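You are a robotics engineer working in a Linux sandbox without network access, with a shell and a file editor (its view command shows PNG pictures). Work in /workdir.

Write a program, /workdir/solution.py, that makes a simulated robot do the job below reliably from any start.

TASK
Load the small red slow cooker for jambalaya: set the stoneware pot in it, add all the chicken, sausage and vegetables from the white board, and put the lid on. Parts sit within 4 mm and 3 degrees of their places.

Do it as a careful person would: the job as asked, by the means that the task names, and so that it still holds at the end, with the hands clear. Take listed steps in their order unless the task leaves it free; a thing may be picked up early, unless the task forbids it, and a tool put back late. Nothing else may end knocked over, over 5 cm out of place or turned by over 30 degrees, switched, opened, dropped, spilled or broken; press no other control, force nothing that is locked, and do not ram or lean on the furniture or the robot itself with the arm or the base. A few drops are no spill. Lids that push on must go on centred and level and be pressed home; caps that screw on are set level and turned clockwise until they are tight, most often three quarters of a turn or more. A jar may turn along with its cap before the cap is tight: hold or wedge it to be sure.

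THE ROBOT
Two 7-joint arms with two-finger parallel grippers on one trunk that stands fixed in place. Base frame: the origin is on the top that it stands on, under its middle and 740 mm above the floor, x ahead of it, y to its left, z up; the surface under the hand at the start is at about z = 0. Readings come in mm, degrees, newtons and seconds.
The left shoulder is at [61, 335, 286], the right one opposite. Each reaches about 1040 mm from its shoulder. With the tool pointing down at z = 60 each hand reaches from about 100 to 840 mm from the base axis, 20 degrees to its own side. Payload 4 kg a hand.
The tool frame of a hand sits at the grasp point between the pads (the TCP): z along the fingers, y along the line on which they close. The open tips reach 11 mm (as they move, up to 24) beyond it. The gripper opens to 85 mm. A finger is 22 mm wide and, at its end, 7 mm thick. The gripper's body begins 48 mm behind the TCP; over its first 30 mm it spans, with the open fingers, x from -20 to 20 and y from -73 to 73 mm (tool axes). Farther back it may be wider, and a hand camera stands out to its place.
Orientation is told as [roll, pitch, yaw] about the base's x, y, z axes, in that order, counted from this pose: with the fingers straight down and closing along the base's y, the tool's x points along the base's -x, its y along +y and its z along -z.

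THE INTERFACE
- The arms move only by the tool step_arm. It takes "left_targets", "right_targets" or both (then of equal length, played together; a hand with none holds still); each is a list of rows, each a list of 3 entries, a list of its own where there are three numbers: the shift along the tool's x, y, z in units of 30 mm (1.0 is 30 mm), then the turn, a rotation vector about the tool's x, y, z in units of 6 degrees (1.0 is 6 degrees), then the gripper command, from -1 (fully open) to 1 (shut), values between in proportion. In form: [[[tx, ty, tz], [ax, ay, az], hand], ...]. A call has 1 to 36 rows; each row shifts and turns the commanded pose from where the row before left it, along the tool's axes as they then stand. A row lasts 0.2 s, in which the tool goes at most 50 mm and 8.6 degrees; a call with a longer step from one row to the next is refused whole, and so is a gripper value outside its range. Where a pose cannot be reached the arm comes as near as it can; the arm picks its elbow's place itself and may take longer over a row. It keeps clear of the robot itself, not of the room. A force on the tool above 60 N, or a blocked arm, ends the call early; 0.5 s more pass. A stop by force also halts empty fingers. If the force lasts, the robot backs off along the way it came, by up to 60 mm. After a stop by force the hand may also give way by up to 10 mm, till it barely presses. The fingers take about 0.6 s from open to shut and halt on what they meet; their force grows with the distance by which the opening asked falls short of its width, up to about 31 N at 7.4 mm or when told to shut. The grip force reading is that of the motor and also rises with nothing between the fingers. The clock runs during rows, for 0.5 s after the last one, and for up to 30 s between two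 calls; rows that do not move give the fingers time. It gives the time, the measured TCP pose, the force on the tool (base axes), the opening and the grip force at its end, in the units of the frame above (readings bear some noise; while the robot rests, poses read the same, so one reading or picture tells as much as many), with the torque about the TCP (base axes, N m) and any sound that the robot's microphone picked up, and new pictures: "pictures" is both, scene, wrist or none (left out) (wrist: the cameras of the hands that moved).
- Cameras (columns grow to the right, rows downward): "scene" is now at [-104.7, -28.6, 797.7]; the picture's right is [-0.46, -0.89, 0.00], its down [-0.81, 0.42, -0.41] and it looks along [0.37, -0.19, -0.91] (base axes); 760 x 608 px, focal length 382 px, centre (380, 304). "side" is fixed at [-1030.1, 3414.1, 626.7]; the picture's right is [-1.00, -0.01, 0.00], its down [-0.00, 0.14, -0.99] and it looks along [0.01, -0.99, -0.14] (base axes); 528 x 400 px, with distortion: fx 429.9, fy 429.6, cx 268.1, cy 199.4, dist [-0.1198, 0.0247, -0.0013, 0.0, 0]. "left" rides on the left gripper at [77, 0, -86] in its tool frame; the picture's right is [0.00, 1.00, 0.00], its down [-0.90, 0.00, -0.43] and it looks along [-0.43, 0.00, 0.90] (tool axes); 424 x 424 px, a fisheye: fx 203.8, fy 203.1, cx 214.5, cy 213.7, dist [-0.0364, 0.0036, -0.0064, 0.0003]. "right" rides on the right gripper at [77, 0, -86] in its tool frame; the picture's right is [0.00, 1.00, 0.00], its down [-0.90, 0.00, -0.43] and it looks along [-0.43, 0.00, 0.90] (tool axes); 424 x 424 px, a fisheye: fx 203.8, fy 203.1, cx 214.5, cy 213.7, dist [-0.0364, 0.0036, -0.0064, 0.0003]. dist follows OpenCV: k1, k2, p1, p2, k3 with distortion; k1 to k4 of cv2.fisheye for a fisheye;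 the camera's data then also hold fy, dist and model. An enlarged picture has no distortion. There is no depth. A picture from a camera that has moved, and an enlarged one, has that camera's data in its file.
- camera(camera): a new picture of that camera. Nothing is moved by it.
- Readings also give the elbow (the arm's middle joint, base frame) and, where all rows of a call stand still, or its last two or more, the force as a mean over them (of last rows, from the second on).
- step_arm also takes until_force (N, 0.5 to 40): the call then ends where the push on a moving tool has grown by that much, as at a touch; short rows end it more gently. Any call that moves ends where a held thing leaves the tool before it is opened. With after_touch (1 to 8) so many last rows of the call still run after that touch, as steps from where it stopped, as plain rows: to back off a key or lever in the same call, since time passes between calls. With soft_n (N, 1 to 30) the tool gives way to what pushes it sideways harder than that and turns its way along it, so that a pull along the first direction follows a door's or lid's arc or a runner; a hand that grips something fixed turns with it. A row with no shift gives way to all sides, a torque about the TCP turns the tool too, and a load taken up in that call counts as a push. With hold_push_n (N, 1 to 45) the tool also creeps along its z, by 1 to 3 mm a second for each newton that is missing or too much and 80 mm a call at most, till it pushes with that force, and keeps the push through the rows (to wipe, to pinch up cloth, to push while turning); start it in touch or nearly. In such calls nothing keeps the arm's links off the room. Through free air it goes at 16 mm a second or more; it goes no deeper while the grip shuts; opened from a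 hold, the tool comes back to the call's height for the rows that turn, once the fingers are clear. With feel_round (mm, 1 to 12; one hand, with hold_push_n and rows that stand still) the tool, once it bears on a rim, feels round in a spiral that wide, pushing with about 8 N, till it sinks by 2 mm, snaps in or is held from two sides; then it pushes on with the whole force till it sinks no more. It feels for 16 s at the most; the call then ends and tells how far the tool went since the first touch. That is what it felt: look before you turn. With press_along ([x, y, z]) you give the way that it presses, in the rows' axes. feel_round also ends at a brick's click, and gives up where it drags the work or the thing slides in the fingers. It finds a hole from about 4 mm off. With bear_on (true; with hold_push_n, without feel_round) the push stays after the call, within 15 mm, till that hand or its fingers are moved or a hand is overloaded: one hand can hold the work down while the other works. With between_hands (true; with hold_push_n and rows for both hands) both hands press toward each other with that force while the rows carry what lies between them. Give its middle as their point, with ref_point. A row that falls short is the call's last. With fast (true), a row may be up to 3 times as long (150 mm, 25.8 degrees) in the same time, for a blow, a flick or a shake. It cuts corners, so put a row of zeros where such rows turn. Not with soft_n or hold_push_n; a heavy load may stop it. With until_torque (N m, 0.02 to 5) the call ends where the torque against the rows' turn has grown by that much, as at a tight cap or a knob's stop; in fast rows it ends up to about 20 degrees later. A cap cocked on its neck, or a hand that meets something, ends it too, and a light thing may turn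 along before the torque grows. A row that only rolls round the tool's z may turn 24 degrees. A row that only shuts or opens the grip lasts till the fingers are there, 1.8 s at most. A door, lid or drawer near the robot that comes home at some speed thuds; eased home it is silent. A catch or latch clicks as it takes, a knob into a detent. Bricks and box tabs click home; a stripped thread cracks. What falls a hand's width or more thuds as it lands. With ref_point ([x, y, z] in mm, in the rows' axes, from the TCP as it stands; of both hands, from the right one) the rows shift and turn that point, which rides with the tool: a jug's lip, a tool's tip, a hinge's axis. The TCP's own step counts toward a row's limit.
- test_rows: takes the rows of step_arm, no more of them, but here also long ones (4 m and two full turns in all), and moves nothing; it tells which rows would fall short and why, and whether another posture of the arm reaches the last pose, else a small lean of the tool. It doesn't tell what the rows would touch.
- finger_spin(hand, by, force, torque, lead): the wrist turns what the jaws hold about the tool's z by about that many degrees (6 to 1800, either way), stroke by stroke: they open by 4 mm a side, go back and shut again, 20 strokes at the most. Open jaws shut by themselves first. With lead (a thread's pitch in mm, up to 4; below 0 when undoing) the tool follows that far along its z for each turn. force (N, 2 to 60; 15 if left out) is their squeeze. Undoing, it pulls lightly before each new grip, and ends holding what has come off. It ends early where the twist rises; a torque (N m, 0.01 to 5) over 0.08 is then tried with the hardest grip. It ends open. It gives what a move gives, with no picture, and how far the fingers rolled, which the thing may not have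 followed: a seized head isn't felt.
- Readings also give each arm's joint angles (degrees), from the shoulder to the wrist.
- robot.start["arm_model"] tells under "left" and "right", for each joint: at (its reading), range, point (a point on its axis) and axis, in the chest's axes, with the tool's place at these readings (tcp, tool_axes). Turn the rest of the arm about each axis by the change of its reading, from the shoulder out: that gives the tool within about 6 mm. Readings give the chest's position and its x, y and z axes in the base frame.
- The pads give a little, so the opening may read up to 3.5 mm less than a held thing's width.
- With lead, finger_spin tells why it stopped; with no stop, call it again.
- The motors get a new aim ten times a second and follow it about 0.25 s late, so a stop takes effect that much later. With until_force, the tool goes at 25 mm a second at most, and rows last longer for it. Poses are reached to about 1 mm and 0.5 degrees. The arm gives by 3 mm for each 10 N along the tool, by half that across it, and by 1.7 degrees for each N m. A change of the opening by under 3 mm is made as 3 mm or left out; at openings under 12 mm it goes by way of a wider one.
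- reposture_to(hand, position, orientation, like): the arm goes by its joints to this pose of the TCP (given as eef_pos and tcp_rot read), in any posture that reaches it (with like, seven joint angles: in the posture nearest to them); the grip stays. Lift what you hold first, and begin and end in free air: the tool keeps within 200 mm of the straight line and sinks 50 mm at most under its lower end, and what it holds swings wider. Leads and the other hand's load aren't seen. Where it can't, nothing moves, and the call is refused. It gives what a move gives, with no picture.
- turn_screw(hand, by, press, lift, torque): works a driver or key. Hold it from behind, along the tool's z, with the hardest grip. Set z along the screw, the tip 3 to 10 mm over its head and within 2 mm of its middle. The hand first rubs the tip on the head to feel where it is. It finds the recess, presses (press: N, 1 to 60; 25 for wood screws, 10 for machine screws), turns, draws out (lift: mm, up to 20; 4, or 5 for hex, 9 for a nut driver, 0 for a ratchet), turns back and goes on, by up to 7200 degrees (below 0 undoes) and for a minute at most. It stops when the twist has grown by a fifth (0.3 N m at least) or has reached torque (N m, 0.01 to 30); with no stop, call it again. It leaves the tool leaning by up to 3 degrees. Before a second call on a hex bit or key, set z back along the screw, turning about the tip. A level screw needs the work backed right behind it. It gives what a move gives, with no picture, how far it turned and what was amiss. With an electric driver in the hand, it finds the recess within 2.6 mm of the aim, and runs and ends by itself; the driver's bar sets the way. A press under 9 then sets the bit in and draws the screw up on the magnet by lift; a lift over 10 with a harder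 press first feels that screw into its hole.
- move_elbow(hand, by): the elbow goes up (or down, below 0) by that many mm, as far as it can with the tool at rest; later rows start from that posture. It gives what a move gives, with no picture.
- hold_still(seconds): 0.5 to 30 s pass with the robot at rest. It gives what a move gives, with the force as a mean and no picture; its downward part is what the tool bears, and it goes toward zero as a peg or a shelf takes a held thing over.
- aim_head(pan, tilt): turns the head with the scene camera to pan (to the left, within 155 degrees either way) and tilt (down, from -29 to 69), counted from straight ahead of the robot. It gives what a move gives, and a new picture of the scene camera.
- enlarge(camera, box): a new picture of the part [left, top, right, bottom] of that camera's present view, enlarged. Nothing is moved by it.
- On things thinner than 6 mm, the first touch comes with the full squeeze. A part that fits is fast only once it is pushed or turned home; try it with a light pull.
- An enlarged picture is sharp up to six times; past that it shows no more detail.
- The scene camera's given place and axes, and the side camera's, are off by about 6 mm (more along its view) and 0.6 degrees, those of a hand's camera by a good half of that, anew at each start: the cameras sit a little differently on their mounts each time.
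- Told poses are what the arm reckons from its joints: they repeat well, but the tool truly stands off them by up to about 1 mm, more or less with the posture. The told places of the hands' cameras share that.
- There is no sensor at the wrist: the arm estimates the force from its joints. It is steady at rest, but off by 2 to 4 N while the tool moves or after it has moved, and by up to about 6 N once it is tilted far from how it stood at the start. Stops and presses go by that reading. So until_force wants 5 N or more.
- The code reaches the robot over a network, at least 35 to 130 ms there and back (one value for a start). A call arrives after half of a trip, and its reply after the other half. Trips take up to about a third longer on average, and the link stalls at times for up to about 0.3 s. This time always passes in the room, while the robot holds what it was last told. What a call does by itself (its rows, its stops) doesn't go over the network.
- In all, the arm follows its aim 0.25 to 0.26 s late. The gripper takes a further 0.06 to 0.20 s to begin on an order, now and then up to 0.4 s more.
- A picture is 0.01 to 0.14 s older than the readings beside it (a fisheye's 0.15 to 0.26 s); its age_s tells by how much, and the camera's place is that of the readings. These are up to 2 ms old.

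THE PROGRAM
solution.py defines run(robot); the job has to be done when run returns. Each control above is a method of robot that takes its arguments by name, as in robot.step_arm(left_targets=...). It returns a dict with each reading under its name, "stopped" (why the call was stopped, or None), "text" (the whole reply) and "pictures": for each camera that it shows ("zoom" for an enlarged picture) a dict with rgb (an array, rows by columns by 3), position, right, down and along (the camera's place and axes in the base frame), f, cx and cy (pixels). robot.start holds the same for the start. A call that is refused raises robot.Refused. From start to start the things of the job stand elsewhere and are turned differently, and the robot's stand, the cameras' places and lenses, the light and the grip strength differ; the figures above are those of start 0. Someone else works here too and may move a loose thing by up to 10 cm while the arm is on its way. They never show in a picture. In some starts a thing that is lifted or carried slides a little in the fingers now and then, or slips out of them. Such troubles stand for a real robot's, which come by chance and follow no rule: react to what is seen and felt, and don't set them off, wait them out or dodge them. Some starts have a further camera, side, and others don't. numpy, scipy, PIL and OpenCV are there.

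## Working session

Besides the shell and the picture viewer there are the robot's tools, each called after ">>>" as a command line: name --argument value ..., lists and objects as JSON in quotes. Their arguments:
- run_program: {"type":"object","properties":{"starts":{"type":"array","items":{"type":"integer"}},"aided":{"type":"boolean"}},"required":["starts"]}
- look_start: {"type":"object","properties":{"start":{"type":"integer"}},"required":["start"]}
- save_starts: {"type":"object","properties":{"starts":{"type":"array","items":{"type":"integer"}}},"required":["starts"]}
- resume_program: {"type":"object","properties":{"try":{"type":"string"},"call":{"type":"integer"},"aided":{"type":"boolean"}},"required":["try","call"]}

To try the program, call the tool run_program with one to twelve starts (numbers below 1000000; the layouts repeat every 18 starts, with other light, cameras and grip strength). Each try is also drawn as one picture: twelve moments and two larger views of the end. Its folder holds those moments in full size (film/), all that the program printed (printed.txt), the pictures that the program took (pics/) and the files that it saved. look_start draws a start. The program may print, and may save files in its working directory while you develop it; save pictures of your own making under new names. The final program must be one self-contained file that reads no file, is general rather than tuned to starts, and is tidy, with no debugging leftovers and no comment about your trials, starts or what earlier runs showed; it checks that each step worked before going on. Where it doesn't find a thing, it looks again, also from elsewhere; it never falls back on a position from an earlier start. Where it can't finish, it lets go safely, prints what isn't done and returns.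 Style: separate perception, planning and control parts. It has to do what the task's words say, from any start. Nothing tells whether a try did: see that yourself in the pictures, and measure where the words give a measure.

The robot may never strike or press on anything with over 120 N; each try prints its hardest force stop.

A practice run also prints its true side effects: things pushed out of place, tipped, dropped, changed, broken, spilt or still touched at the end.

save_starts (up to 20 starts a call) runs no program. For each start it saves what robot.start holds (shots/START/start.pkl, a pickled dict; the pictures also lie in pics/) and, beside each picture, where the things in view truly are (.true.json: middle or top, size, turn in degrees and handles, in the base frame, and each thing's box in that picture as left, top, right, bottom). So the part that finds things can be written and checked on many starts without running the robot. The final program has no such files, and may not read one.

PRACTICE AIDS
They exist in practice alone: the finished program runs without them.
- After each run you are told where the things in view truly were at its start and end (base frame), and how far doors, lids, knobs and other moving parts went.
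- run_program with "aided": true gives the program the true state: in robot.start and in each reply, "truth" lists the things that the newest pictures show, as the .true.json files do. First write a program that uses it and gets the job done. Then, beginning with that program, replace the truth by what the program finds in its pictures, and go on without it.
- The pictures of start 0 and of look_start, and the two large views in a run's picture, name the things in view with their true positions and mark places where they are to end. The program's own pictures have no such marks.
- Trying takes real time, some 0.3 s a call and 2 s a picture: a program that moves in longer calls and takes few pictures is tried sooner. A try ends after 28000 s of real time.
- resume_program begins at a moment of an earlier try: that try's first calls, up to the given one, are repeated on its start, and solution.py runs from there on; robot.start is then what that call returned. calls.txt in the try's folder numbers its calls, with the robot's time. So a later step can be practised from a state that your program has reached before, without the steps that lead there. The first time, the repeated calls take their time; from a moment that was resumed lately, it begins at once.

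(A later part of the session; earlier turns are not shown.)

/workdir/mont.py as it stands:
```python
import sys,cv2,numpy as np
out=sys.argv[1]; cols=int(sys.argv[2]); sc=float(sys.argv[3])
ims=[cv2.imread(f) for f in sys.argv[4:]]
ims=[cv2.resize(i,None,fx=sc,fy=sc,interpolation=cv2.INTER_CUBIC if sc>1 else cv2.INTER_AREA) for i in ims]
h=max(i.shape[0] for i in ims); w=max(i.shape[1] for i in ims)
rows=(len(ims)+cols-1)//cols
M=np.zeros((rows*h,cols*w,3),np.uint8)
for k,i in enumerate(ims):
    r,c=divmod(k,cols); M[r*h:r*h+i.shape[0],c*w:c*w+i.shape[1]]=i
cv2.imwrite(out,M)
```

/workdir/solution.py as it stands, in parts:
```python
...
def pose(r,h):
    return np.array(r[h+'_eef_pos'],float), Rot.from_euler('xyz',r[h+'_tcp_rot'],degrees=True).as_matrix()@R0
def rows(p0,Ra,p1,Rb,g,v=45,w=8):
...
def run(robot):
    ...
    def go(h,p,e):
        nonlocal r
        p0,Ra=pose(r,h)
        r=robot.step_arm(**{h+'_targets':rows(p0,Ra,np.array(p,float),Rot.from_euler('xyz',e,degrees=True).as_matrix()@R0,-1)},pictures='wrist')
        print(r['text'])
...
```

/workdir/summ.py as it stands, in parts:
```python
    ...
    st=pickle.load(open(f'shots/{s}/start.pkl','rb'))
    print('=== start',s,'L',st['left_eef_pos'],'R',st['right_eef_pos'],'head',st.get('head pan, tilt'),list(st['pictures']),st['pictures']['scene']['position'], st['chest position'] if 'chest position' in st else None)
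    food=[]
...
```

View /workdir/runs/002_start0/film.png

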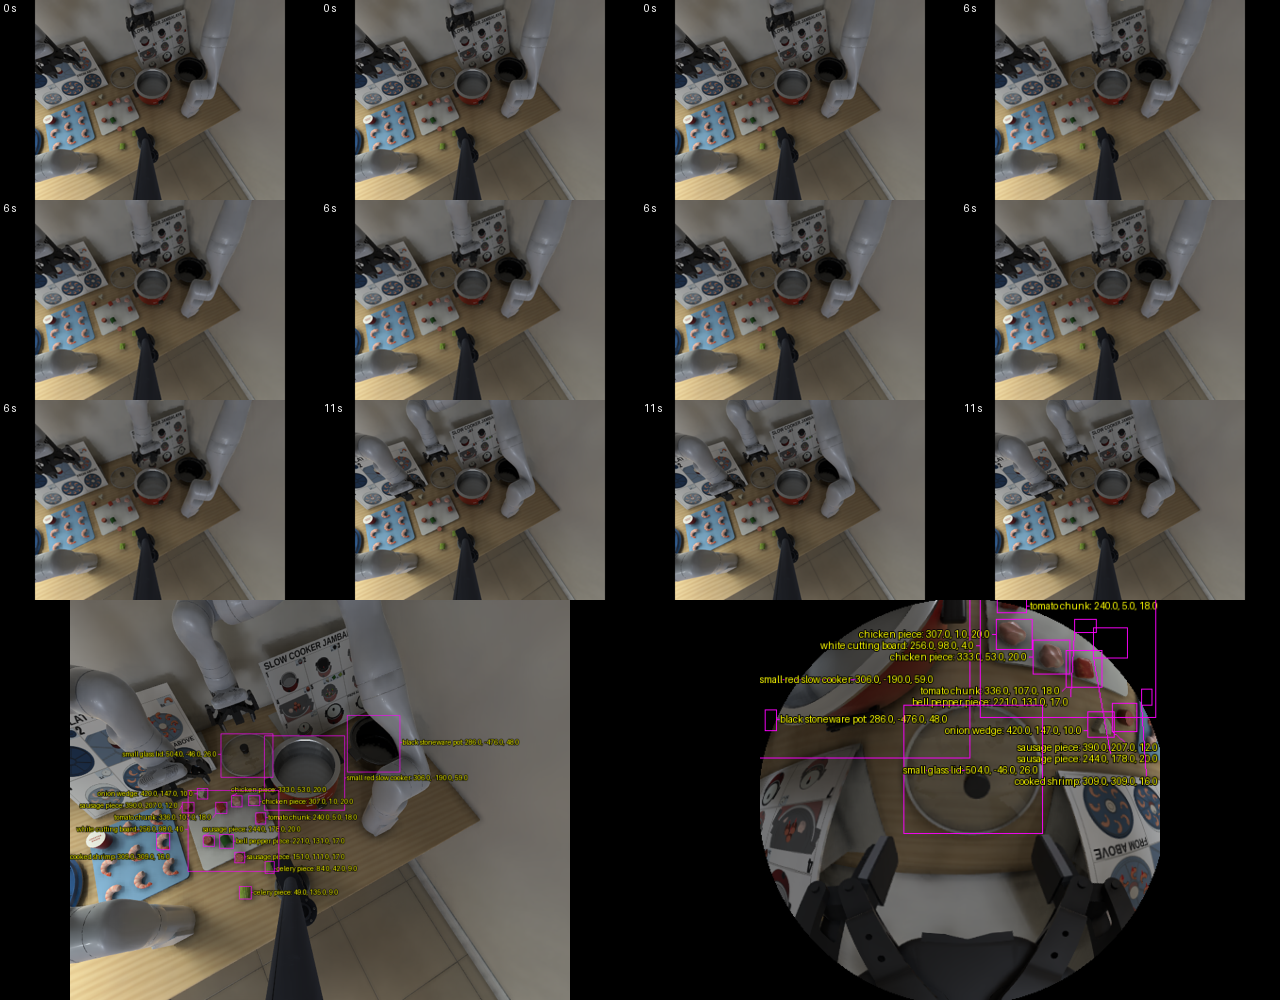

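```bash
cd /workdir; P=runs/002_start0/pics; python3 mont.py v/a.png 2 1 $P/001_zoom.png $P/002_zoom.png; python3 mont.py v/b.png 3 1.3 $P/004_zoom.png $P/005_right.png $P/006_zoom.png $P/007_right.png $P/011_zoom.png $P/012_left.png
```

```text
(no output)
```

View /workdir/v/a.png

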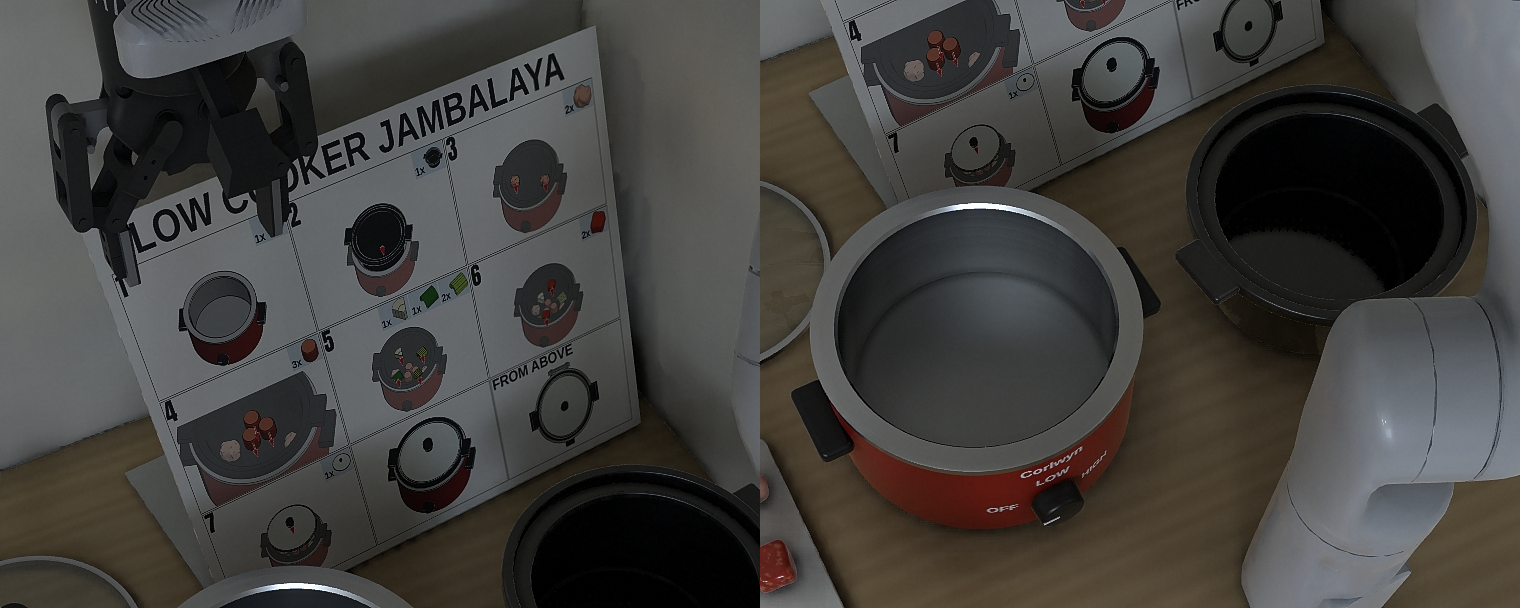

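View /workdir/v/b.png

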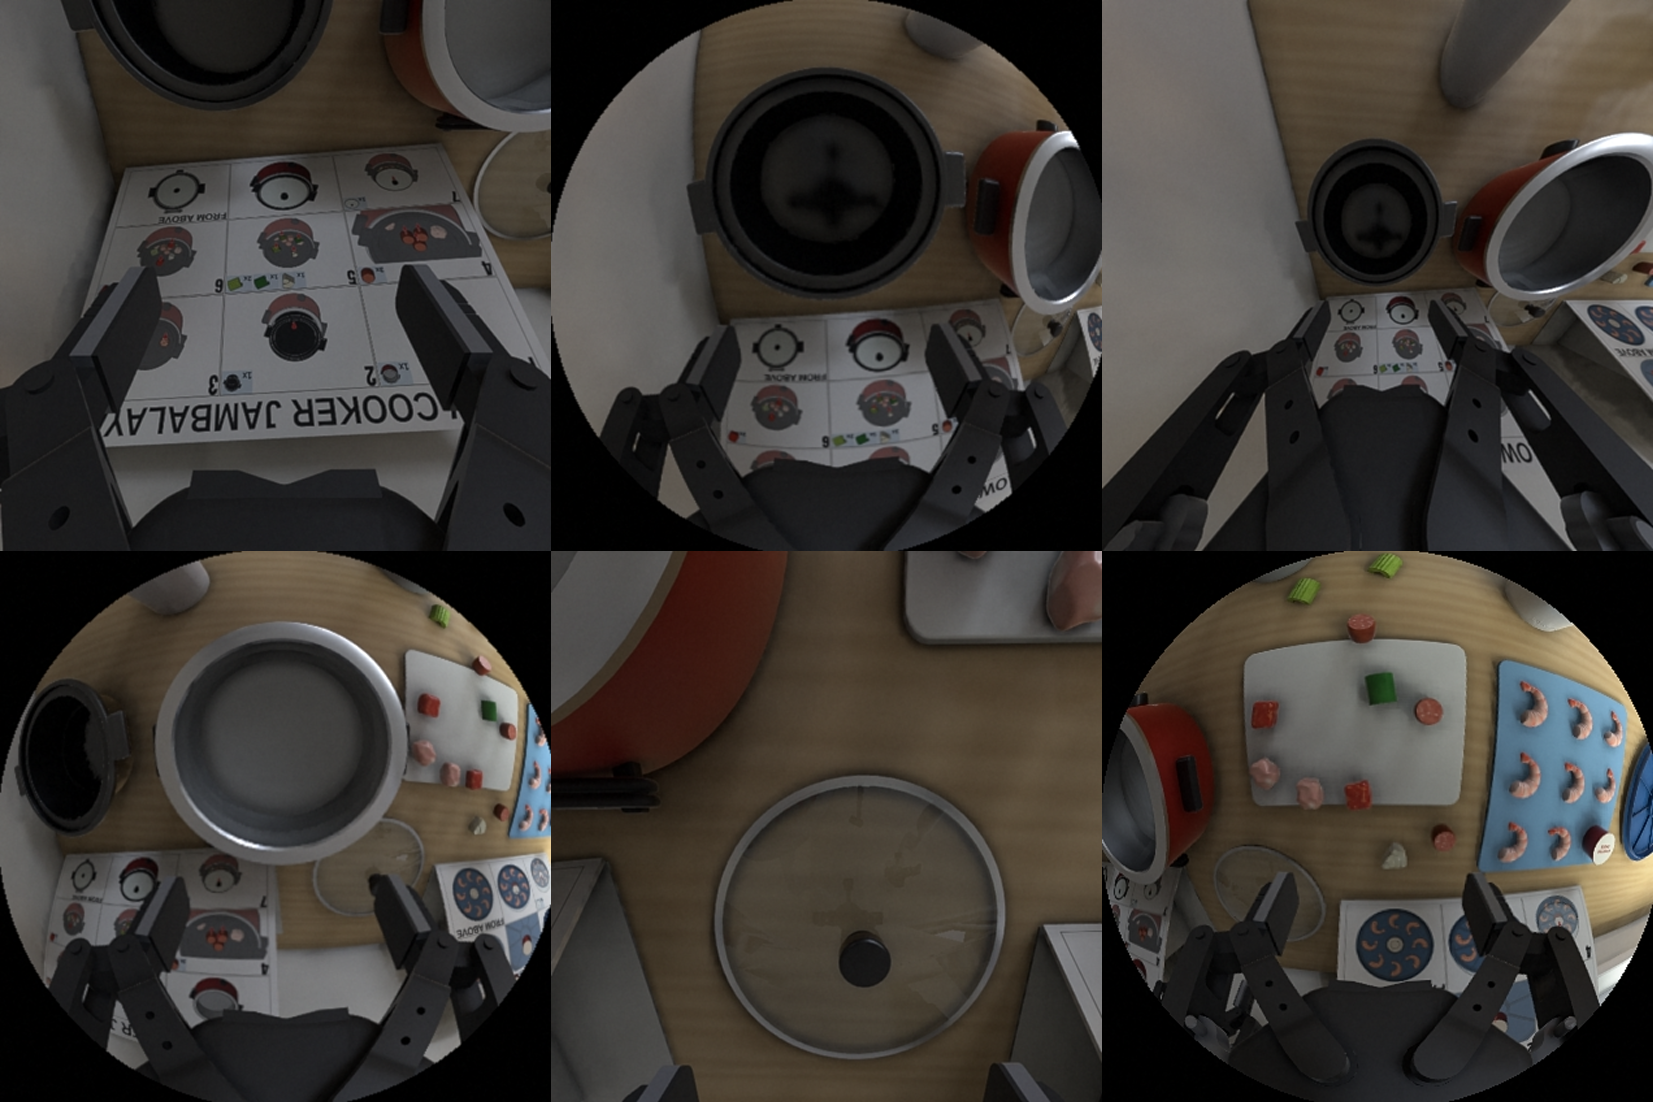

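```bash
cd /workdir; cat > tools.py <<'E'
import json,cv2,numpy as np,pickle,glob
def load(path):
    d=json.load(open(path.replace('.png','.json')))
    d={k:(np.array(v) if isinstance(v,list) else v) for k,v in d.items()}
    d['rgb']=cv2.imread(path)[:,:,::-1].copy()
    return d
def project(c,P):
    P=np.asarray(P,float)-c['position']
    x=P@c['right'];y=P@c['down'];z=P@c['along']
    if c.get('model')=='fisheye':
        r=np.hypot(x,y)+1e-9;t=np.arctan2(r,z);k=c['dist']
        td=t*(1+k[0]*t**2+k[1]*t**4+k[2]*t**6+k[3]*t**8)
        td=np.where(t>1.3,9,td)
        return np.stack([c['cx']+c['f']*td*x/r,c['cy']+c['fy']*td*y/r],-1)
    return np.stack([c['cx']+c['f']*x/z,c['cy']+c.get('fy',c['f'])*y/z],-1)
def ray(c,uv):
    uv=np.asarray(uv,float)
    x=(uv[...,0]-c['cx'])/c['f'];y=(uv[...,1]-c['cy'])/c.get('fy',c['f'])
    if c.get('model')=='fisheye':
        td=np.hypot(x,y)+1e-12;t=td.copy();k=c['dist']
        for _ in range(20): t=td/(1+k[0]*t**2+k[1]*t**4+k[2]*t**6+k[3]*t**8)
        x,y,z=x/td*np.sin(t),y/td*np.sin(t),np.cos(t)
    else: z=np.ones_like(x)
    d=x[...,None]*c['right']+y[...,None]*c['down']+z[...,None]*c['along']
    return d/np.linalg.norm(d,axis=-1,keepdims=True)
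def onplane(c,uv,z):
    d=ray(c,uv); return c['position']+d*((z-c['position'][2])/d[...,2])[...,None]
def ortho(c,x0,x1,y0,y1,z,res=1.,grid=0,gain=1):
    xs=np.arange(x1,x0,-res);ys=np.arange(y1,y0,-res)
    X,Y=np.meshgrid(xs,ys,indexing='ij')
    uv=project(c,np.stack([X,Y,np.full_like(X,z)],-1)).astype(np.float32)
    im=cv2.remap(c['rgb'],uv[...,0],uv[...,1],cv2.INTER_CUBIC)
    im=np.clip(im*float(gain),0,255).astype(np.uint8)
    if grid:
        for x in range(int(np.ceil(x0/grid)*grid),int(x1),grid):
            r=int((x1-x)/res); im[r-1:r,::4]=(255,255,0); cv2.putText(im,str(x),(0,r),0,.35,(255,255,0))
        for y in range(int(np.ceil(y0/grid)*grid),int(y1),grid):
            r=int((y1-y)/res); im[::4,r-1:r]=(255,255,0); cv2.putText(im,str(y),(r,10),0,.35,(255,255,0))
    return im
def save(n,im): cv2.imwrite(n,np.ascontiguousarray(im[:,:,::-1]))
E
python3 -c "
from tools import *
a=ortho(load('shots/0/pics/000_scene.png'),-200,800,-800,500,0,1.5,100,1.5)
b=ortho(load('shots/13/pics/000_scene.png'),-200,800,-800,500,0,1.5,100,1.5)
save('v/a.png',np.hstack([a,b]))
c=load('runs/002_start0/pics/005_right.png')
print(onplane(c,[[113,28],[110,70],[110,130],[118,200],[128,245]],0))
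"
```

```text
[[  41.65564123 -657.06191094    0.        ]
 [ 142.38381728 -651.58565248    0.        ]
 [ 257.00228281 -650.87903997    0.        ]
 [ 388.153085   -651.0201865     0.        ]
 [ 488.72549581 -650.02700232    0.        ]]
```

View /workdir/v/a.png

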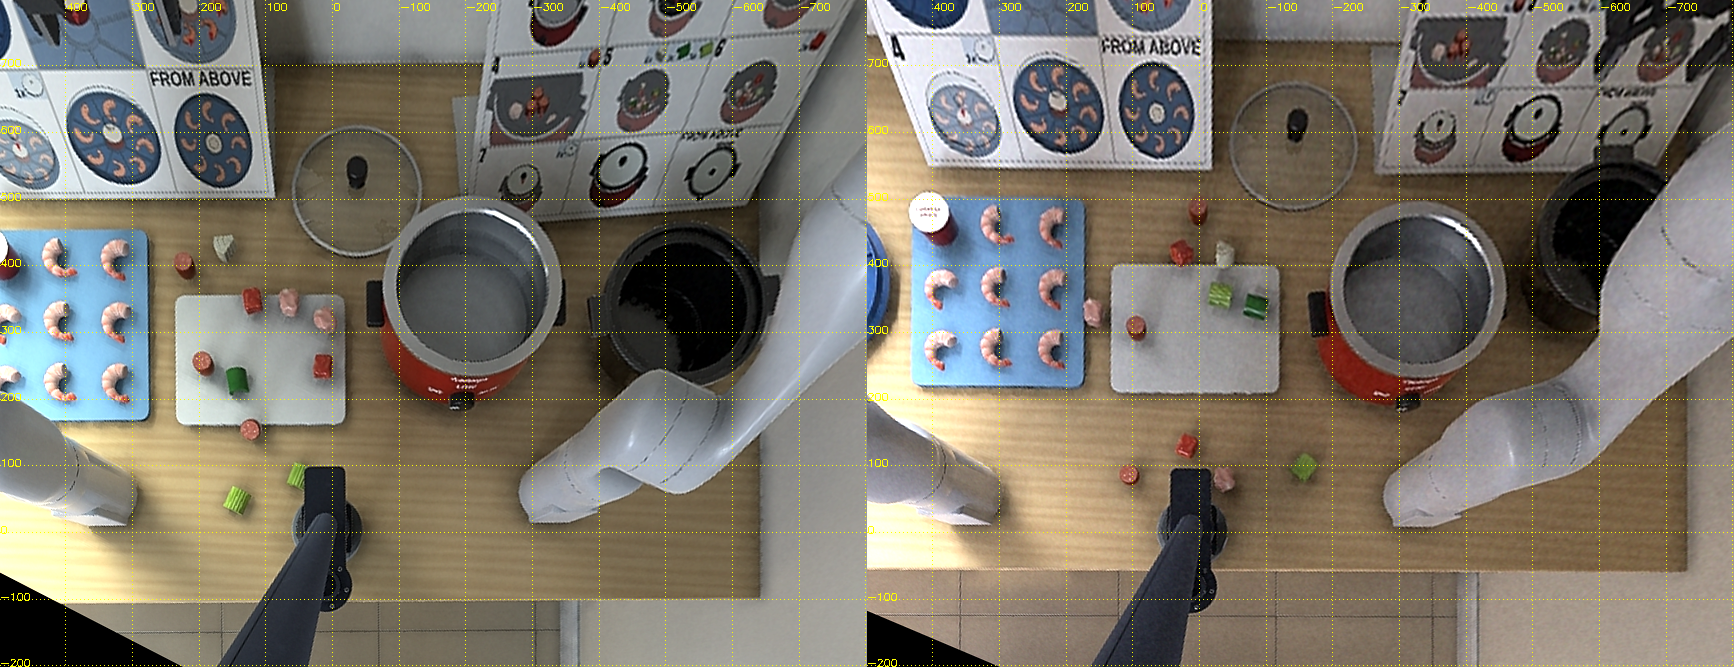

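```bash
cd /workdir; cat > xlib.py <<'E'
import numpy as np, cv2, pickle, time
from scipy.spatial.transform import Rotation as Rot
R0=np.diag([-1.,1,-1])
def E(r,p,y): return Rot.from_euler('xyz',[r,p,y],degrees=True).as_matrix()@R0
def eul(R): return Rot.from_matrix(R@R0).as_euler('xyz',degrees=True)
def Rv(ax,deg): return Rot.from_rotvec(np.radians(deg)*np.array(ax,float)/np.linalg.norm(ax)).as_matrix()
def pose(r,h): return np.array(r[h+'_eef_pos'],float), E(*r[h+'_tcp_rot'])
def rows(p0,Ra,p1,Rb,g,v=45,w=8):
    rv=Rot.from_matrix(Ra.T@Rb).as_rotvec()
    n=int(max(1,np.ceil(np.linalg.norm(p1-p0)/v),np.ceil(np.degrees(np.linalg.norm(rv))/w)))
    out=[];R=Ra
    for i in range(n):
        out.append([list(map(float,R.T@(p1-p0)/n/30)),list(map(float,np.degrees(rv)/n/6)),float(g)]); R=R@Rot.from_rotvec(rv/n).as_matrix()
    return out
STD=('time_s','left_','right_','chest','head pan','stops so')
def extra(r): return ' | '.join(l for l in r['text'].split('\n') if not l.startswith(STD))
def lookat(cam,target,up=(0,0,1)):
    """tool pose that puts the hand camera at cam looking at target, camera above the fingers"""
    a=np.array(target,float)-cam;a/=np.linalg.norm(a)
    d=-(np.array(up,float)-a*(a@np.array(up,float)));d/=np.linalg.norm(d)
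    rt=np.cross(d,a)
    C=np.stack([rt,d,a],1); Ct=np.array([[0,1,0],[-.903,0,-.43],[-.43,0,.903]]).T
    R=Rot.from_matrix(C@Ct.T).as_matrix()
    return np.array(cam,float)-R@np.array([77,0,-86.]),R
class X:
    def __init__(s,robot):
        s.rb=robot;s.r=robot.start;s.cmd={h:pose(s.r,h) for h in('left','right')};s.g={'left':-1,'right':-1}
    def show(s,h,tag=''):
        r=s.r;print(tag,h[0],r['time_s'],r[h+'_eef_pos'],r[h+'_tcp_rot'],'F',r[h+'_force'],'M',r[h+'_moment'],'w',r[h+'_gripper_width'],r[h+'_grasp_force'],'q',r[h+'_joint angles'],'el',r[h+'_elbow'],extra(r))
    def go(s,h,p=None,R=None,g=None,v=45,w=8,wait=0,tag='',**kw):
        p0,Ra=s.cmd[h];p=p0 if p is None else np.array(p,float);R=Ra if R is None else R
        if g is not None:s.g[h]=g
        rw=rows(p0,Ra,p,R,s.g[h],v,w)+[[[0,0,0],[0,0,0],float(s.g[h])]]*wait
        for i in range(0,len(rw),36):
            s.r=s.rb.step_arm(**{h+'_targets':rw[i:i+36]},**kw)
            if s.r['stopped']:break
        s.cmd[h]=pose(s.r,h) if s.r['stopped'] else (p,R)
        s.show(h,tag);return s.r
    def elbow(s,h,by):
        s.r=s.rb.move_elbow(hand=h,by=by);s.show(h,'elbow')
    def repo(s,h,p,R,like=None):
        kw={} if like is None else {'like':[float(x) for x in like]}
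        s.r=s.rb.reposture_to(hand=h,position=[float(x) for x in p],orientation=[float(x) for x in eul(R)],**kw);s.show(h,'repo')
        s.cmd[h]=(np.array(p,float),R)
    def test(s,h,p,R):
        p0,Ra=s.cmd[h]
        r=s.rb.test_rows(**{h+'_targets':rows(p0,Ra,np.array(p,float),R,s.g[h],2000,179)});print('test',h,p,np.round(eul(R)),r['text'],[k for k in r if k not in('text',)][:4])
    def zoomat(s,h,P,half,pic=None):
        c=pic or s.r['pictures'][h]
        d=np.array(P,float)-c['position'];x,y,z=d@c['right'],d@c['down'],d@c['along'];r=np.hypot(x,y)+1e-9;t=np.arctan2(r,z)
        if c.get('model')=='fisheye': u,v=c['cx']+c['f']*t*(1-.036*t*t)*x/r,c['cy']+c['f']*t*(1-.036*t*t)*y/r
        else: u,v=c['cx']+c['f']*x/z,c['cy']+c['f']*y/z
        H,W=c['rgb'].shape[:2]
        return s.rb.enlarge(camera=h,box=[int(max(0,u-half)),int(max(0,v-half)),int(min(W,u+half)),int(min(H,v+half))])
E
cat > exp.py <<'E'
def run(robot):
    x=X(robot)
    x.elbow('right',100)
    x.go('right',[420,-420,330],E(0,0,0))
    x.go('right',[360,-470,260],E(0,0,0))
    x.elbow('right',100)
    x.go('right',[400,-330,300],E(0,0,0))
    x.go('right',[360,-470,260],E(0,0,0),pictures='wrist')
    x.zoomat('right',[286,-476,96],100)
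    x.zoomat('right',[273,-359,91],40)
    x.go('right',[420,-200,330],E(0,0,0))
    # left hand looks at the mast and the other hand
    x.go('left',[330,130,250],E(0,30,0),pictures='wrist')
    x.zoomat('left',[0,0,80],80)
    x.go('left',[150,200,300],E(0,0,0))
    x.go('left',[100,170,200],E(-25,0,0),pictures='wrist')
    x.zoomat('left',[0,0,80],100)
    x.go('left',[250,150,300],E(0,0,0))
    x.go('right',[350,-150,330],E(0,0,0))
    x.go('left',[350,100,330],E(-60,0,0),pictures='wrist')
    x.zoomat('left',[330,-150,420],100)
    x.go('right',[350,-150,330],E(0,0,60))
    r=robot.camera(camera='left');x.zoomat('left',[330,-150,420],100,r['pictures']['left'])
    x.go('right',[350,-150,330],E(0,0,-90))
    r=robot.camera(camera='left');x.zoomat('left',[350,-130,420],100,r['pictures']['left'])
    x.go('left',[350,150,330],E(0,0,0))
    for p,e in [([84,42,12],(0,0,0)),([84,42,12],(0,0,90)),([84,42,12],(0,0,-90)),([84,42,12],(0,0,-150)),([84,42,12],(0,20,0)),([84,42,12],(0,40,0)),([49,135,12],(0,0,0)),([3,93,12],(0,0,-90))]:
        x.test('left',p,E(*e))
E
cat xlib.py exp.py > solution.py
```

```text
(no output)
```

>>> run_program --starts '[0]'

```text
start 0: the program ran to its end; ended at 35 s after 33 calls; force stops 0; side effects: none; picture: runs/003_start0/film.png
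truly, at the start (base frame, mm): small red slow cooker middle [306.0, -190.0, 59.0], turned -90.0 degrees; black stoneware pot middle [286.0, -476.0, 48.0], turned -84.0 degrees; chicken piece middle [333.0, 53.0, 20.0], turned -175.0 degrees; chicken piece middle [307.0, 1.0, 20.0], turned -146.0 degrees; tomato chunk middle [336.0, 107.0, 18.0], turned 9.0 degrees; tomato chunk middle [240.0, 5.0, 18.0], turned 173.0 degrees; celery piece middle [84.0, 42.0, 9.0], turned 159.0 degrees; celery piece middle [49.0, 135.0, 9.0], turned 154.0 degrees; bell pepper piece middle [221.0, 131.0, 17.0], turned 9.0 degrees; onion wedge middle [420.0, 147.0, 10.0], turned 121.0 degrees; sausage piece middle [151.0, 111.0, 17.0], turned 82.0 degrees; sausage piece middle [390.0, 207.0, 12.0], turned -101.0 degrees; sausage piece middle [244.0, 178.0, 20.0], turned -101.0 degrees; small glass lid middle [504.0, -46.0, 26.0], turned -95.0 degrees; jambalaya leaflet middle [561.0, -405.0, 133.0], turned -86.0 degrees; white cutting board middle [256.0, 98.0, 4.0], turned -90.0 degrees
truly, at the end (base frame, mm): small red slow cooker middle [306.0, -190.0, 59.0], turned -90.0 degrees; black stoneware pot middle [286.0, -476.0, 48.0], turned -84.0 degrees; chicken piece middle [333.0, 53.0, 20.0], turned -175.0 degrees; chicken piece middle [307.0, 1.0, 20.0], turned -146.0 degrees; tomato chunk middle [336.0, 107.0, 18.0], turned 9.0 degrees; tomato chunk middle [240.0, 5.0, 18.0], turned 173.0 degrees; celery piece middle [84.0, 42.0, 9.0], turned 159.0 degrees; celery piece middle [49.0, 135.0, 9.0], turned 154.0 degrees; bell pepper piece middle [221.0, 131.0, 17.0], turned 9.0 degrees; onion wedge middle [420.0, 147.0, 10.0], turned 121.0 degrees; sausage piece middle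 [151.0, 111.0, 17.0], turned 82.0 degrees; sausage piece middle [390.0, 207.0, 12.0], turned -101.0 degrees; sausage piece middle [244.0, 178.0, 20.0], turned -101.0 degrees; small glass lid middle [504.0, -46.0, 26.0], turned -95.0 degrees; small cooker dial middle [177.0, -190.0, 49.0], turned to 0.0 degrees (shut 0.0, open 180.0); white cutting board middle [256.0, 98.0, 4.0], turned -90.0 degrees
truly, parts that move: small cooker dial turns from 0 (shut) to 180 (open) degrees: 0 at the start, 0 to 0 on the way, 0 at the end
128.0, -362.1, 699.9] right joints allow a turn about the tool's z of: [230.0, -180.0]
 l 34.4 [362.7, 143.5, 351.1] [5.8, 0.0, 0.1] F [0.0, 0.6, 1.0] M [-0.07, -0.12, 0.17] w 85.1 0.2 q [155.8, -20.1, 101.0, 91.1, 23.0, 90.1, 123.9] el [192.0, 375.0, 682.9] left joints allow a turn about the tool's z of: [90.0, -310.0]
test left [84, 42, 12] [0. 0. 0.] left hand would fall short: row 1 (row 1: joint 1 at its end (1 is at the shoulder); short by 199.0 mm and 0.0 degrees; another posture of the arm reaches the last pose) ['stopped', 'left hand would fall short', 'pictures']
test left [84, 42, 12] [ 0.  0. 90.] left hand would fall short: row 1 (row 1: joint 1 at its end (1 is at the shoulder); short by 199.0 mm and 42.0 degrees; another posture of the arm reaches the last pose) ['stopped', 'left hand would fall short', 'pictures']
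test left [84, 42, 12] [  0.   0. -90.] left hand would fall short: row 1 (row 1: joint 1 at its end (1 is at the shoulder); short by 199.0 mm and 42.0 degrees; another posture of the arm reaches the last pose) ['stopped', 'left hand would fall short', 'pictures']
test left [84, 42, 12] [   0.    0. -150.] left hand would fall short: row 1 (row 1: joint 1 at its end (1 is at the shoulder); short by 199.0 mm and 70.0 degrees; another posture of the arm reaches the last pose) ['stopped', 'left hand would fall short', 'pictures']
test left [84, 42, 12] [ 0. 20.  0.] left hand would fall short: row 1 (row 1: joint 1 at its end (1 is at the shoulder); short by 173.0 mm and 8.0 degrees; another posture of the arm reaches the last pose) ['stopped', 'left hand would fall short', 'pictures']
test left [84, 42, 12] [ 0. 40.  0.] left hand would fall short: row 1 (row 1: joint 1 at its end (1 is at the shoulder); short by 132.0 mm and 12.0 degrees; another posture of the arm reaches the last pose) ['stopped', 'left hand would fall short', 'pictures']
test left [49, 135, 12] [0. 0. 0.] left hand would fall short: row 1 (row 1: joint 1 at its end (1 is at the shoulder); short by 143.0 mm and 0.0 degrees; no clear posture reaches the last pose from here; it does with the tool turned by [11.0, 11.0, 1.0] degrees about the base axes) ['stopped', 'left hand would fall short', 'pictures']
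test left [3, 93, 12] [  0.   0. -90.] left hand would fall short: row 1 (row 1: joint 1 at its end (1 is at the shoulder); short by 198.0 mm and 38.0 degrees; another posture of the arm reaches the last pose) ['stopped', 'left hand would fall short', 'pictures']
```

```bash
cd /workdir; grep -v ^test runs/003_start0/printed.txt | sed 's/joints allow a turn about the tool.s z of//' | cut -c1-330; ls runs/003_start0/pics/*.png; python3 mont.py v/a.png 4 1 runs/003_start0/pics/0{0[1-9],[1-9][0-9]}*.png 2>&1 | tail -1
```

```text
elbow r 1.9 [490.3, -233.8, 322.2] [0.0, -0.1, 0.1] F [-0.3, 0.0, 0.0] M [-0.1, -0.04, -0.02] w 85.1 0.0 q [-10.9, 21.6, -34.7, 80.9, 12.3, 81.1, 156.4] el [208.0, -365.0, 677.9] right hand out of reach, approached as far as the arm can: row 1
 r 3.7 [419.6, -420.7, 330.2] [0.1, -0.2, 0.2] F [1.3, 1.0, -0.1] M [-0.19, 0.2, 0.05] w 85.1 0.0 q [-64.1, 18.9, -67.0, 91.5, 17.5, 81.0, 175.7] el [109.0, -452.0, 686.0] right : [360.0, -40.0]
 r 4.9 [359.2, -470.0, 259.7] [0.1, -0.1, 0.1] F [-1.0, 0.2, -0.2] M [-0.04, -0.08, -0.04] w 85.1 0.1 q [-85.7, 25.5, -82.8, 107.6, 26.8, 71.0, 174.5] el [62.0, -506.0, 668.1] right : [360.0, -50.0]
elbow r 5.8 [359.7, -470.0, 260.1] [0.0, 0.0, 0.1] F [-0.7, 0.1, -0.1] M [-0.02, -0.04, -0.05] w 85.1 0.1 q [-85.4, 25.4, -82.6, 107.4, 26.8, 71.1, 174.5] el [63.1, -505.0, 669.0] right hand out of reach, approached as far as the arm can: row 1
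 r 7.3 [399.6, -330.2, 300.1] [-0.1, -0.1, 0.1] F [0.1, 0.4, -1.4] M [-0.26, 0.1, -0.23] w 85.1 0.1 q [-61.2, 25.6, -86.2, 100.7, 26.2, 78.8, 150.0] el [135.0, -489.9, 667.9] right : [350.0, -70.0]
 r 9.4 [359.6, -469.9, 259.7] [0.0, 0.0, 0.1] F [0.6, 0.4, -0.6] M [-0.23, 0.15, -0.01] w 85.1 0.0 q [-84.8, 37.3, -95.0, 107.4, 37.9, 79.1, 160.3] el [70.0, -580.0, 624.8] right : [360.0, -50.0]
 r 11.7 [420.1, -199.2, 329.7] [-0.1, 0.0, 0.1] F [-1.5, -0.3, 0.5] M [-0.11, -0.21, -0.03] w 85.1 0.0 q [-31.3, 27.8, -79.0, 89.4, 27.4, 85.5, 131.5] el [217.1, -438.1, 661.0] right : [330.0, -80.0]
 l 13.1 [330.1, 129.4, 249.5] [0.3, 30.1, 0.0] F [0.0, 1.8, 3.0] M [-0.13, -0.16, 0.33] w 85.1 0.1 q [10.2, 29.1, -23.1, 89.5, -4.6, 89.2, 148.1] el [260.9, 300.1, 655.1] left : [90.0, -360.0]
 l 14.8 [149.8, 199.8, 300.2] [-0.2, -0.3, -0.1] F [-1.3, 0.7, 0.5] M [0.14, -0.08, 0.14] w 85.1 0.1 q [9.7, -24.5, -25.2, 123.0, -10.3, 79.2, 149.1] el [-114.0, 365.9, 667.9] left : [120.0, -150.0]
 l 16.2 [111.8, 177.3, 224.2] [-18.9, 0.1, 0.1] F [0.1, 0.7, 1.1] M [0.2, 0.31, 0.12] w 85.1 0.0 q [23.5, -30.8, -8.3, 144.9, -24.3, 57.9, 160.5] el [-135.8, 421.1, 647.0] left hand out of reach, approached as far as the arm can: row 4 (row 4: joint 4 at its end (1 is at the shoulder); short by 28.0 mm and 6.0 degrees) | left : 
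 l 17.9 [262.9, 146.9, 321.5] [5.8, 0.2, 0.2] F [0.4, -0.3, -0.7] M [0.1, 0.19, 0.14] w 85.1 0.1 q [19.5, -0.5, -26.1, 104.6, 3.7, 80.2, 133.4] el [55.9, 338.1, 706.9] left : [40.0, -300.0]
 r 19.6 [350.7, -150.4, 330.4] [0.0, -0.1, 0.2] F [-1.0, 0.5, 0.1] M [-0.2, -0.1, -0.08] w 85.1 0.0 q [-29.9, 21.1, -83.2, 95.8, 21.2, 82.1, 124.3] el [180.8, -412.0, 681.1] right : [320.0, -90.0]
 l 25.1 [362.3, 94.0, 345.7] [-54.0, 0.2, -0.2] F [-1.7, 1.2, 0.1] M [0.03, 0.13, 0.14] w 85.1 0.1 q [116.0, -51.7, 71.4, 119.8, 10.6, 41.3, 138.7] el [212.1, 618.9, 551.0] left : [100.0, -360.0]
 r 27.4 [350.7, -150.7, 329.9] [0.2, -0.2, 60.1] F [-0.4, 0.0, 0.2] M [-0.24, -0.01, 0.01] w 85.1 0.1 q [-27.3, 37.7, -101.7, 96.0, 36.7, 92.2, 164.5] el [278.1, -458.1, 622.0] right : [360.0, -30.0]
 r 32.1 [351.0, -150.4, 330.0] [-0.1, -0.1, -89.8] F [-0.6, 0.4, -0.5] M [-0.28, -0.19, -0.05] w 85.1 0.0 q [-18.9, 10.9, -59.7, 95.9, 9.6, 78.8, 48.0] el [128.0, -362.1, 699.9] right : [230.0, -180.0]
 l 34.4 [362.7, 143.5, 351.1] [5.8, 0.0, 0.1] F [0.0, 0.6, 1.0] M [-0.07, -0.12, 0.17] w 85.1 0.2 q [155.8, -20.1, 101.0, 91.1, 23.0, 90.1, 123.9] el [192.0, 375.0, 682.9] left : [90.0, -310.0]
runs/003_start0/pics/000_left.png
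runs/003_start0/pics/000_right.png
runs/003_start0/pics/000_scene.png
runs/003_start0/pics/000_side.png
runs/003_start0/pics/007_right.png
runs/003_start0/pics/008_zoom.png
runs/003_start0/pics/009_zoom.png
runs/003_start0/pics/012_left.png
runs/003_start0/pics/013_zoom.png
runs/003_start0/pics/015_left.png
runs/003_start0/pics/016_zoom.png
runs/003_start0/pics/020_left.png
runs/003_start0/pics/022_zoom.png
runs/003_start0/pics/024_left.png
runs/003_start0/pics/025_zoom.png
runs/003_start0/pics/028_left.png
runs/003_start0/pics/029_zoom.png
```

```bash
cd /workdir; P=runs/003_start0/pics; cat > mont.py <<'E'
import sys,cv2,numpy as np,os
out=sys.argv[1]; cols=int(sys.argv[2]); sc=float(sys.argv[3]); G=float(os.environ.get('G',1))
ims=[cv2.imread(f) for f in sys.argv[4:]]
ims=[cv2.resize(i,None,fx=sc,fy=sc,interpolation=cv2.INTER_CUBIC if sc>1 else cv2.INTER_AREA) for i in ims]
ims=[(255*(i/255.)**(1/G)).astype(np.uint8) for i in ims]
h=max(i.shape[0] for i in ims); w=max(i.shape[1] for i in ims)
rows=(len(ims)+cols-1)//cols
M=np.zeros((rows*h,cols*w,3),np.uint8)
for k,i in enumerate(ims):
    r,c=divmod(k,cols); M[r*h:r*h+i.shape[0],c*w:c*w+i.shape[1]]=i
    if os.environ.get('L'): cv2.putText(M,'/'.join(sys.argv[4+k].replace('/pics','').split('/')[-2:])[:-4],(c*w+3,r*h+12),0,.4,(0,255,255))
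cv2.imwrite(out,M)
E
G=1.5 python3 mont.py v/a.png 4 1 $P/{008_zoom,009_zoom,012_left,013_zoom,015_left,016_zoom,022_zoom,025_zoom,029_zoom,020_left}.png
```

```text
(no output)
```

View /workdir/v/a.png

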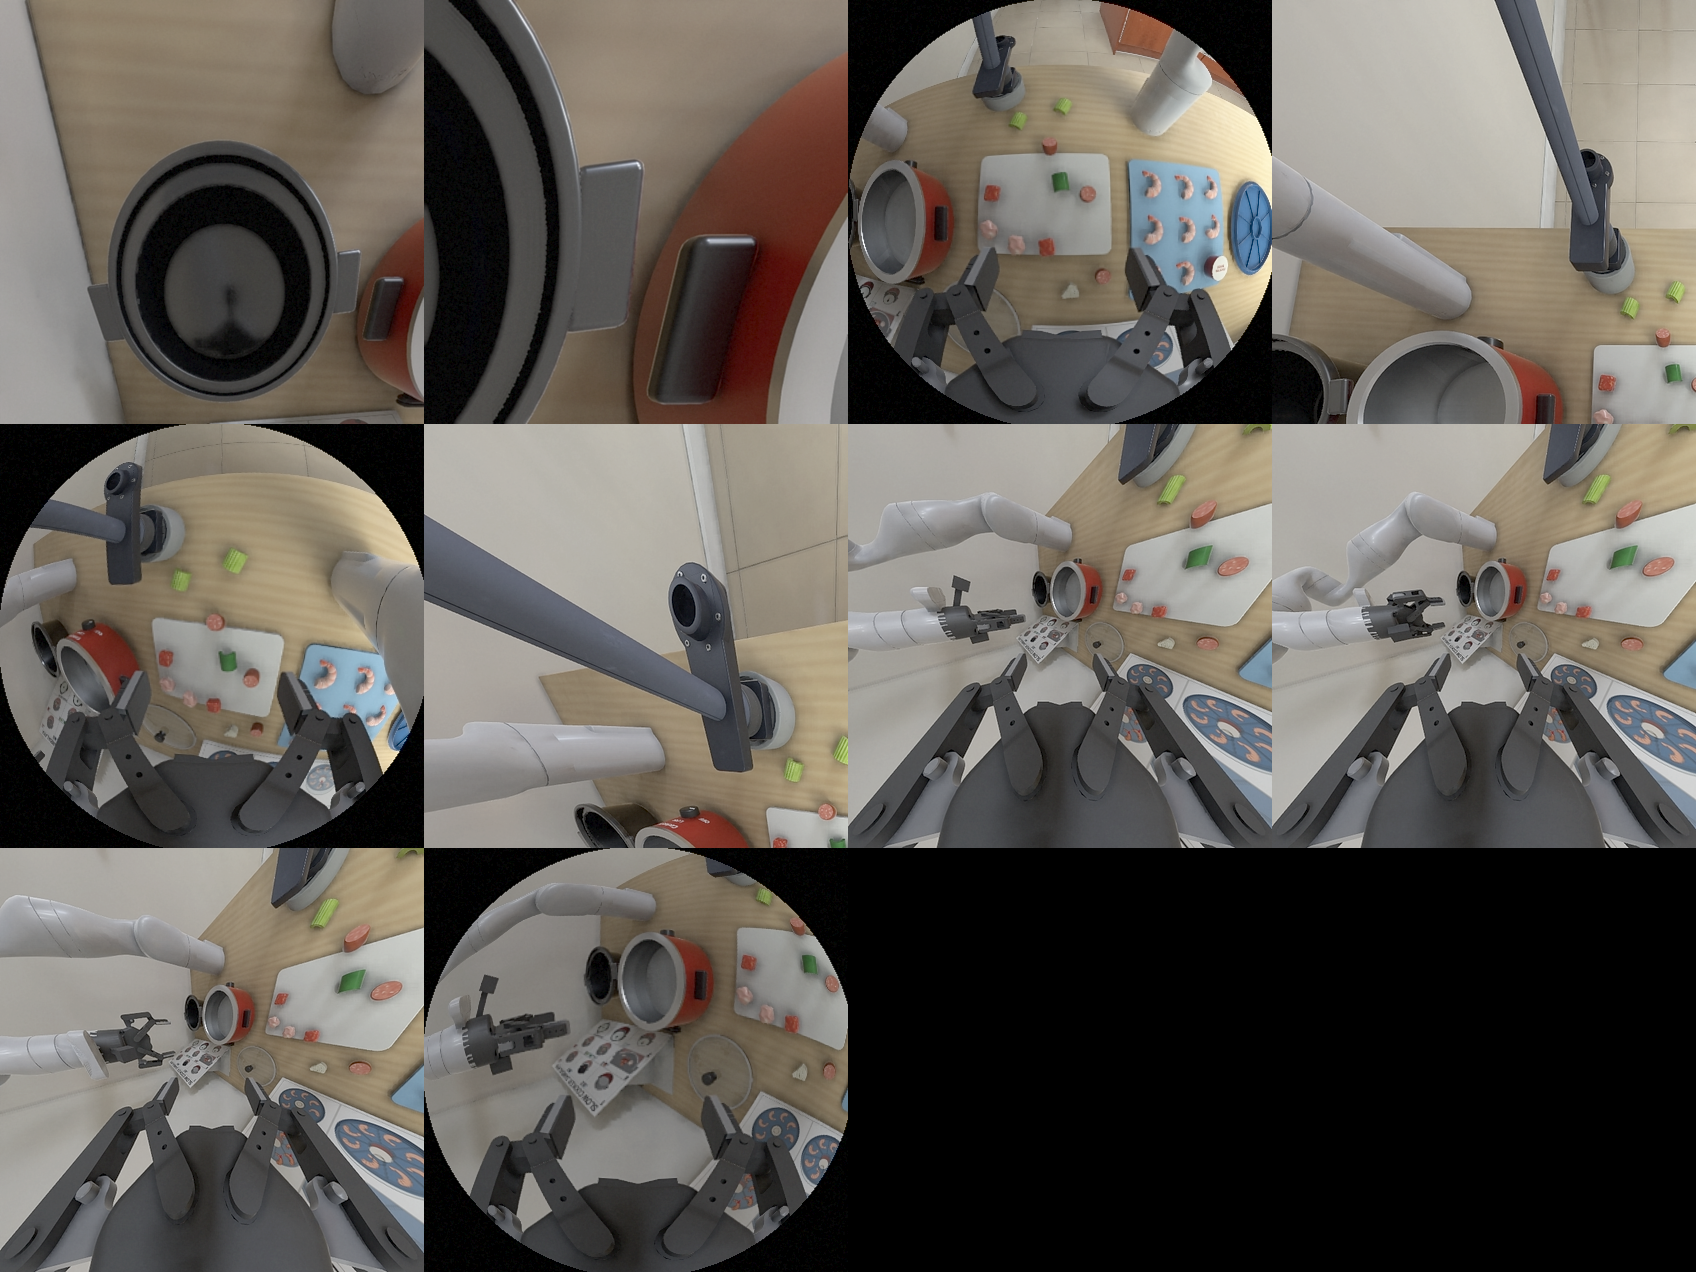

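```bash
cd /workdir; python3 - <<'E'
import re
s=open('xlib.py').read()
s=s.replace("s.cmd[h]=pose(s.r,h) if s.r['stopped'] else (p,R)","s.cmd[h]=pose(s.r,h) if (s.r['stopped'] or 'out of reach' in s.r['text']) else (p,R)")
s=s.replace("""def extra(r): return ' | '.join(l for l in r['text'].split('\\n') if not l.startswith(STD))""","""def extra(r): return ' | '.join(l for l in r['text'].split('\\n') if not l.startswith(STD) and 'joints allow' not in l)""")
s+='''
    def snap(s,h,P,half):
        if not hasattr(s,'_c'): s._c={}
        if h=='scene': c=s.rb.start['pictures']['scene'] if 'scene' in s.rb.start['pictures'] else s.rb.camera(camera='scene')['pictures']['scene']
        else:
            p,R=pose(s.r,h);c=dict(position=p+R@[77,0,-86.],right=R@[0,1,0.],down=R@[-.903,0,-.43],along=R@[-.43,0,.903],cx=214,cy=214,f=204,model='fisheye',rgb=np.zeros((424,424)))
        return s.zoomat(h,P,half,c)
def truth(r,name):
    t=r['truth'];t=t['things'] if isinstance(t,dict) else t
    return [a for a in t if name in a['name']]
'''
open('xlib.py','w').write(s)
E
cat > exp.py <<'E'
def run(robot):
    x=X(robot)
    c=np.array([315,-614,0.]);a=np.radians(31);u=np.array([np.cos(a),np.sin(a),0])
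    x.go('left',[420,0,300],E(0,0,0))
    x.go('left',[480,-60,230],E(-50,0,0))
    R=E(0,0,-59)
    x.go('right',[400,-450,300],R)
    x.go('right',c+u*106+[0,0,200],R,g=-0.5,pictures='wrist')
    x.snap('left',c+[0,0,80],40)
    x.go('right',c+u*106+[0,0,100],R,v=20)
    x.snap('right',c+u*106+[0,0,90],60)
    x.go('right',g=1,wait=3)
    x.snap('right',c+u*106+[0,0,90],60)
    x.r=robot.hold_still(seconds=1);x.show('right','base')
    for dz in (5,10,20,40,80):
        x.go('right',c+u*106+[0,0,100+dz],R,v=5,wait=3)
        x.snap('right',c+u*106+[0,0,90+dz],60)
    x.r=robot.hold_still(seconds=1);x.show('right','held')
    r=x.snap('left',c+[0,0,130],40);print(truth(r,'pot'))
    r=x.snap('scene',c+[0,0,130],80);print(truth(r,'pot'))
    x.r=robot.hold_still(seconds=5);x.show('right','held')
    r=x.snap('left',c+[0,0,130],40);print(truth(r,'pot'))
    x.go('right',c+u*106+[0,0,100],R,v=5)
    x.go('right',g=-.5,wait=3)
    x.go('right',c+u*106+[0,0,200],R,pictures='wrist')
E
cat xlib.py exp.py > solution.py
```

```text
(no output)
```

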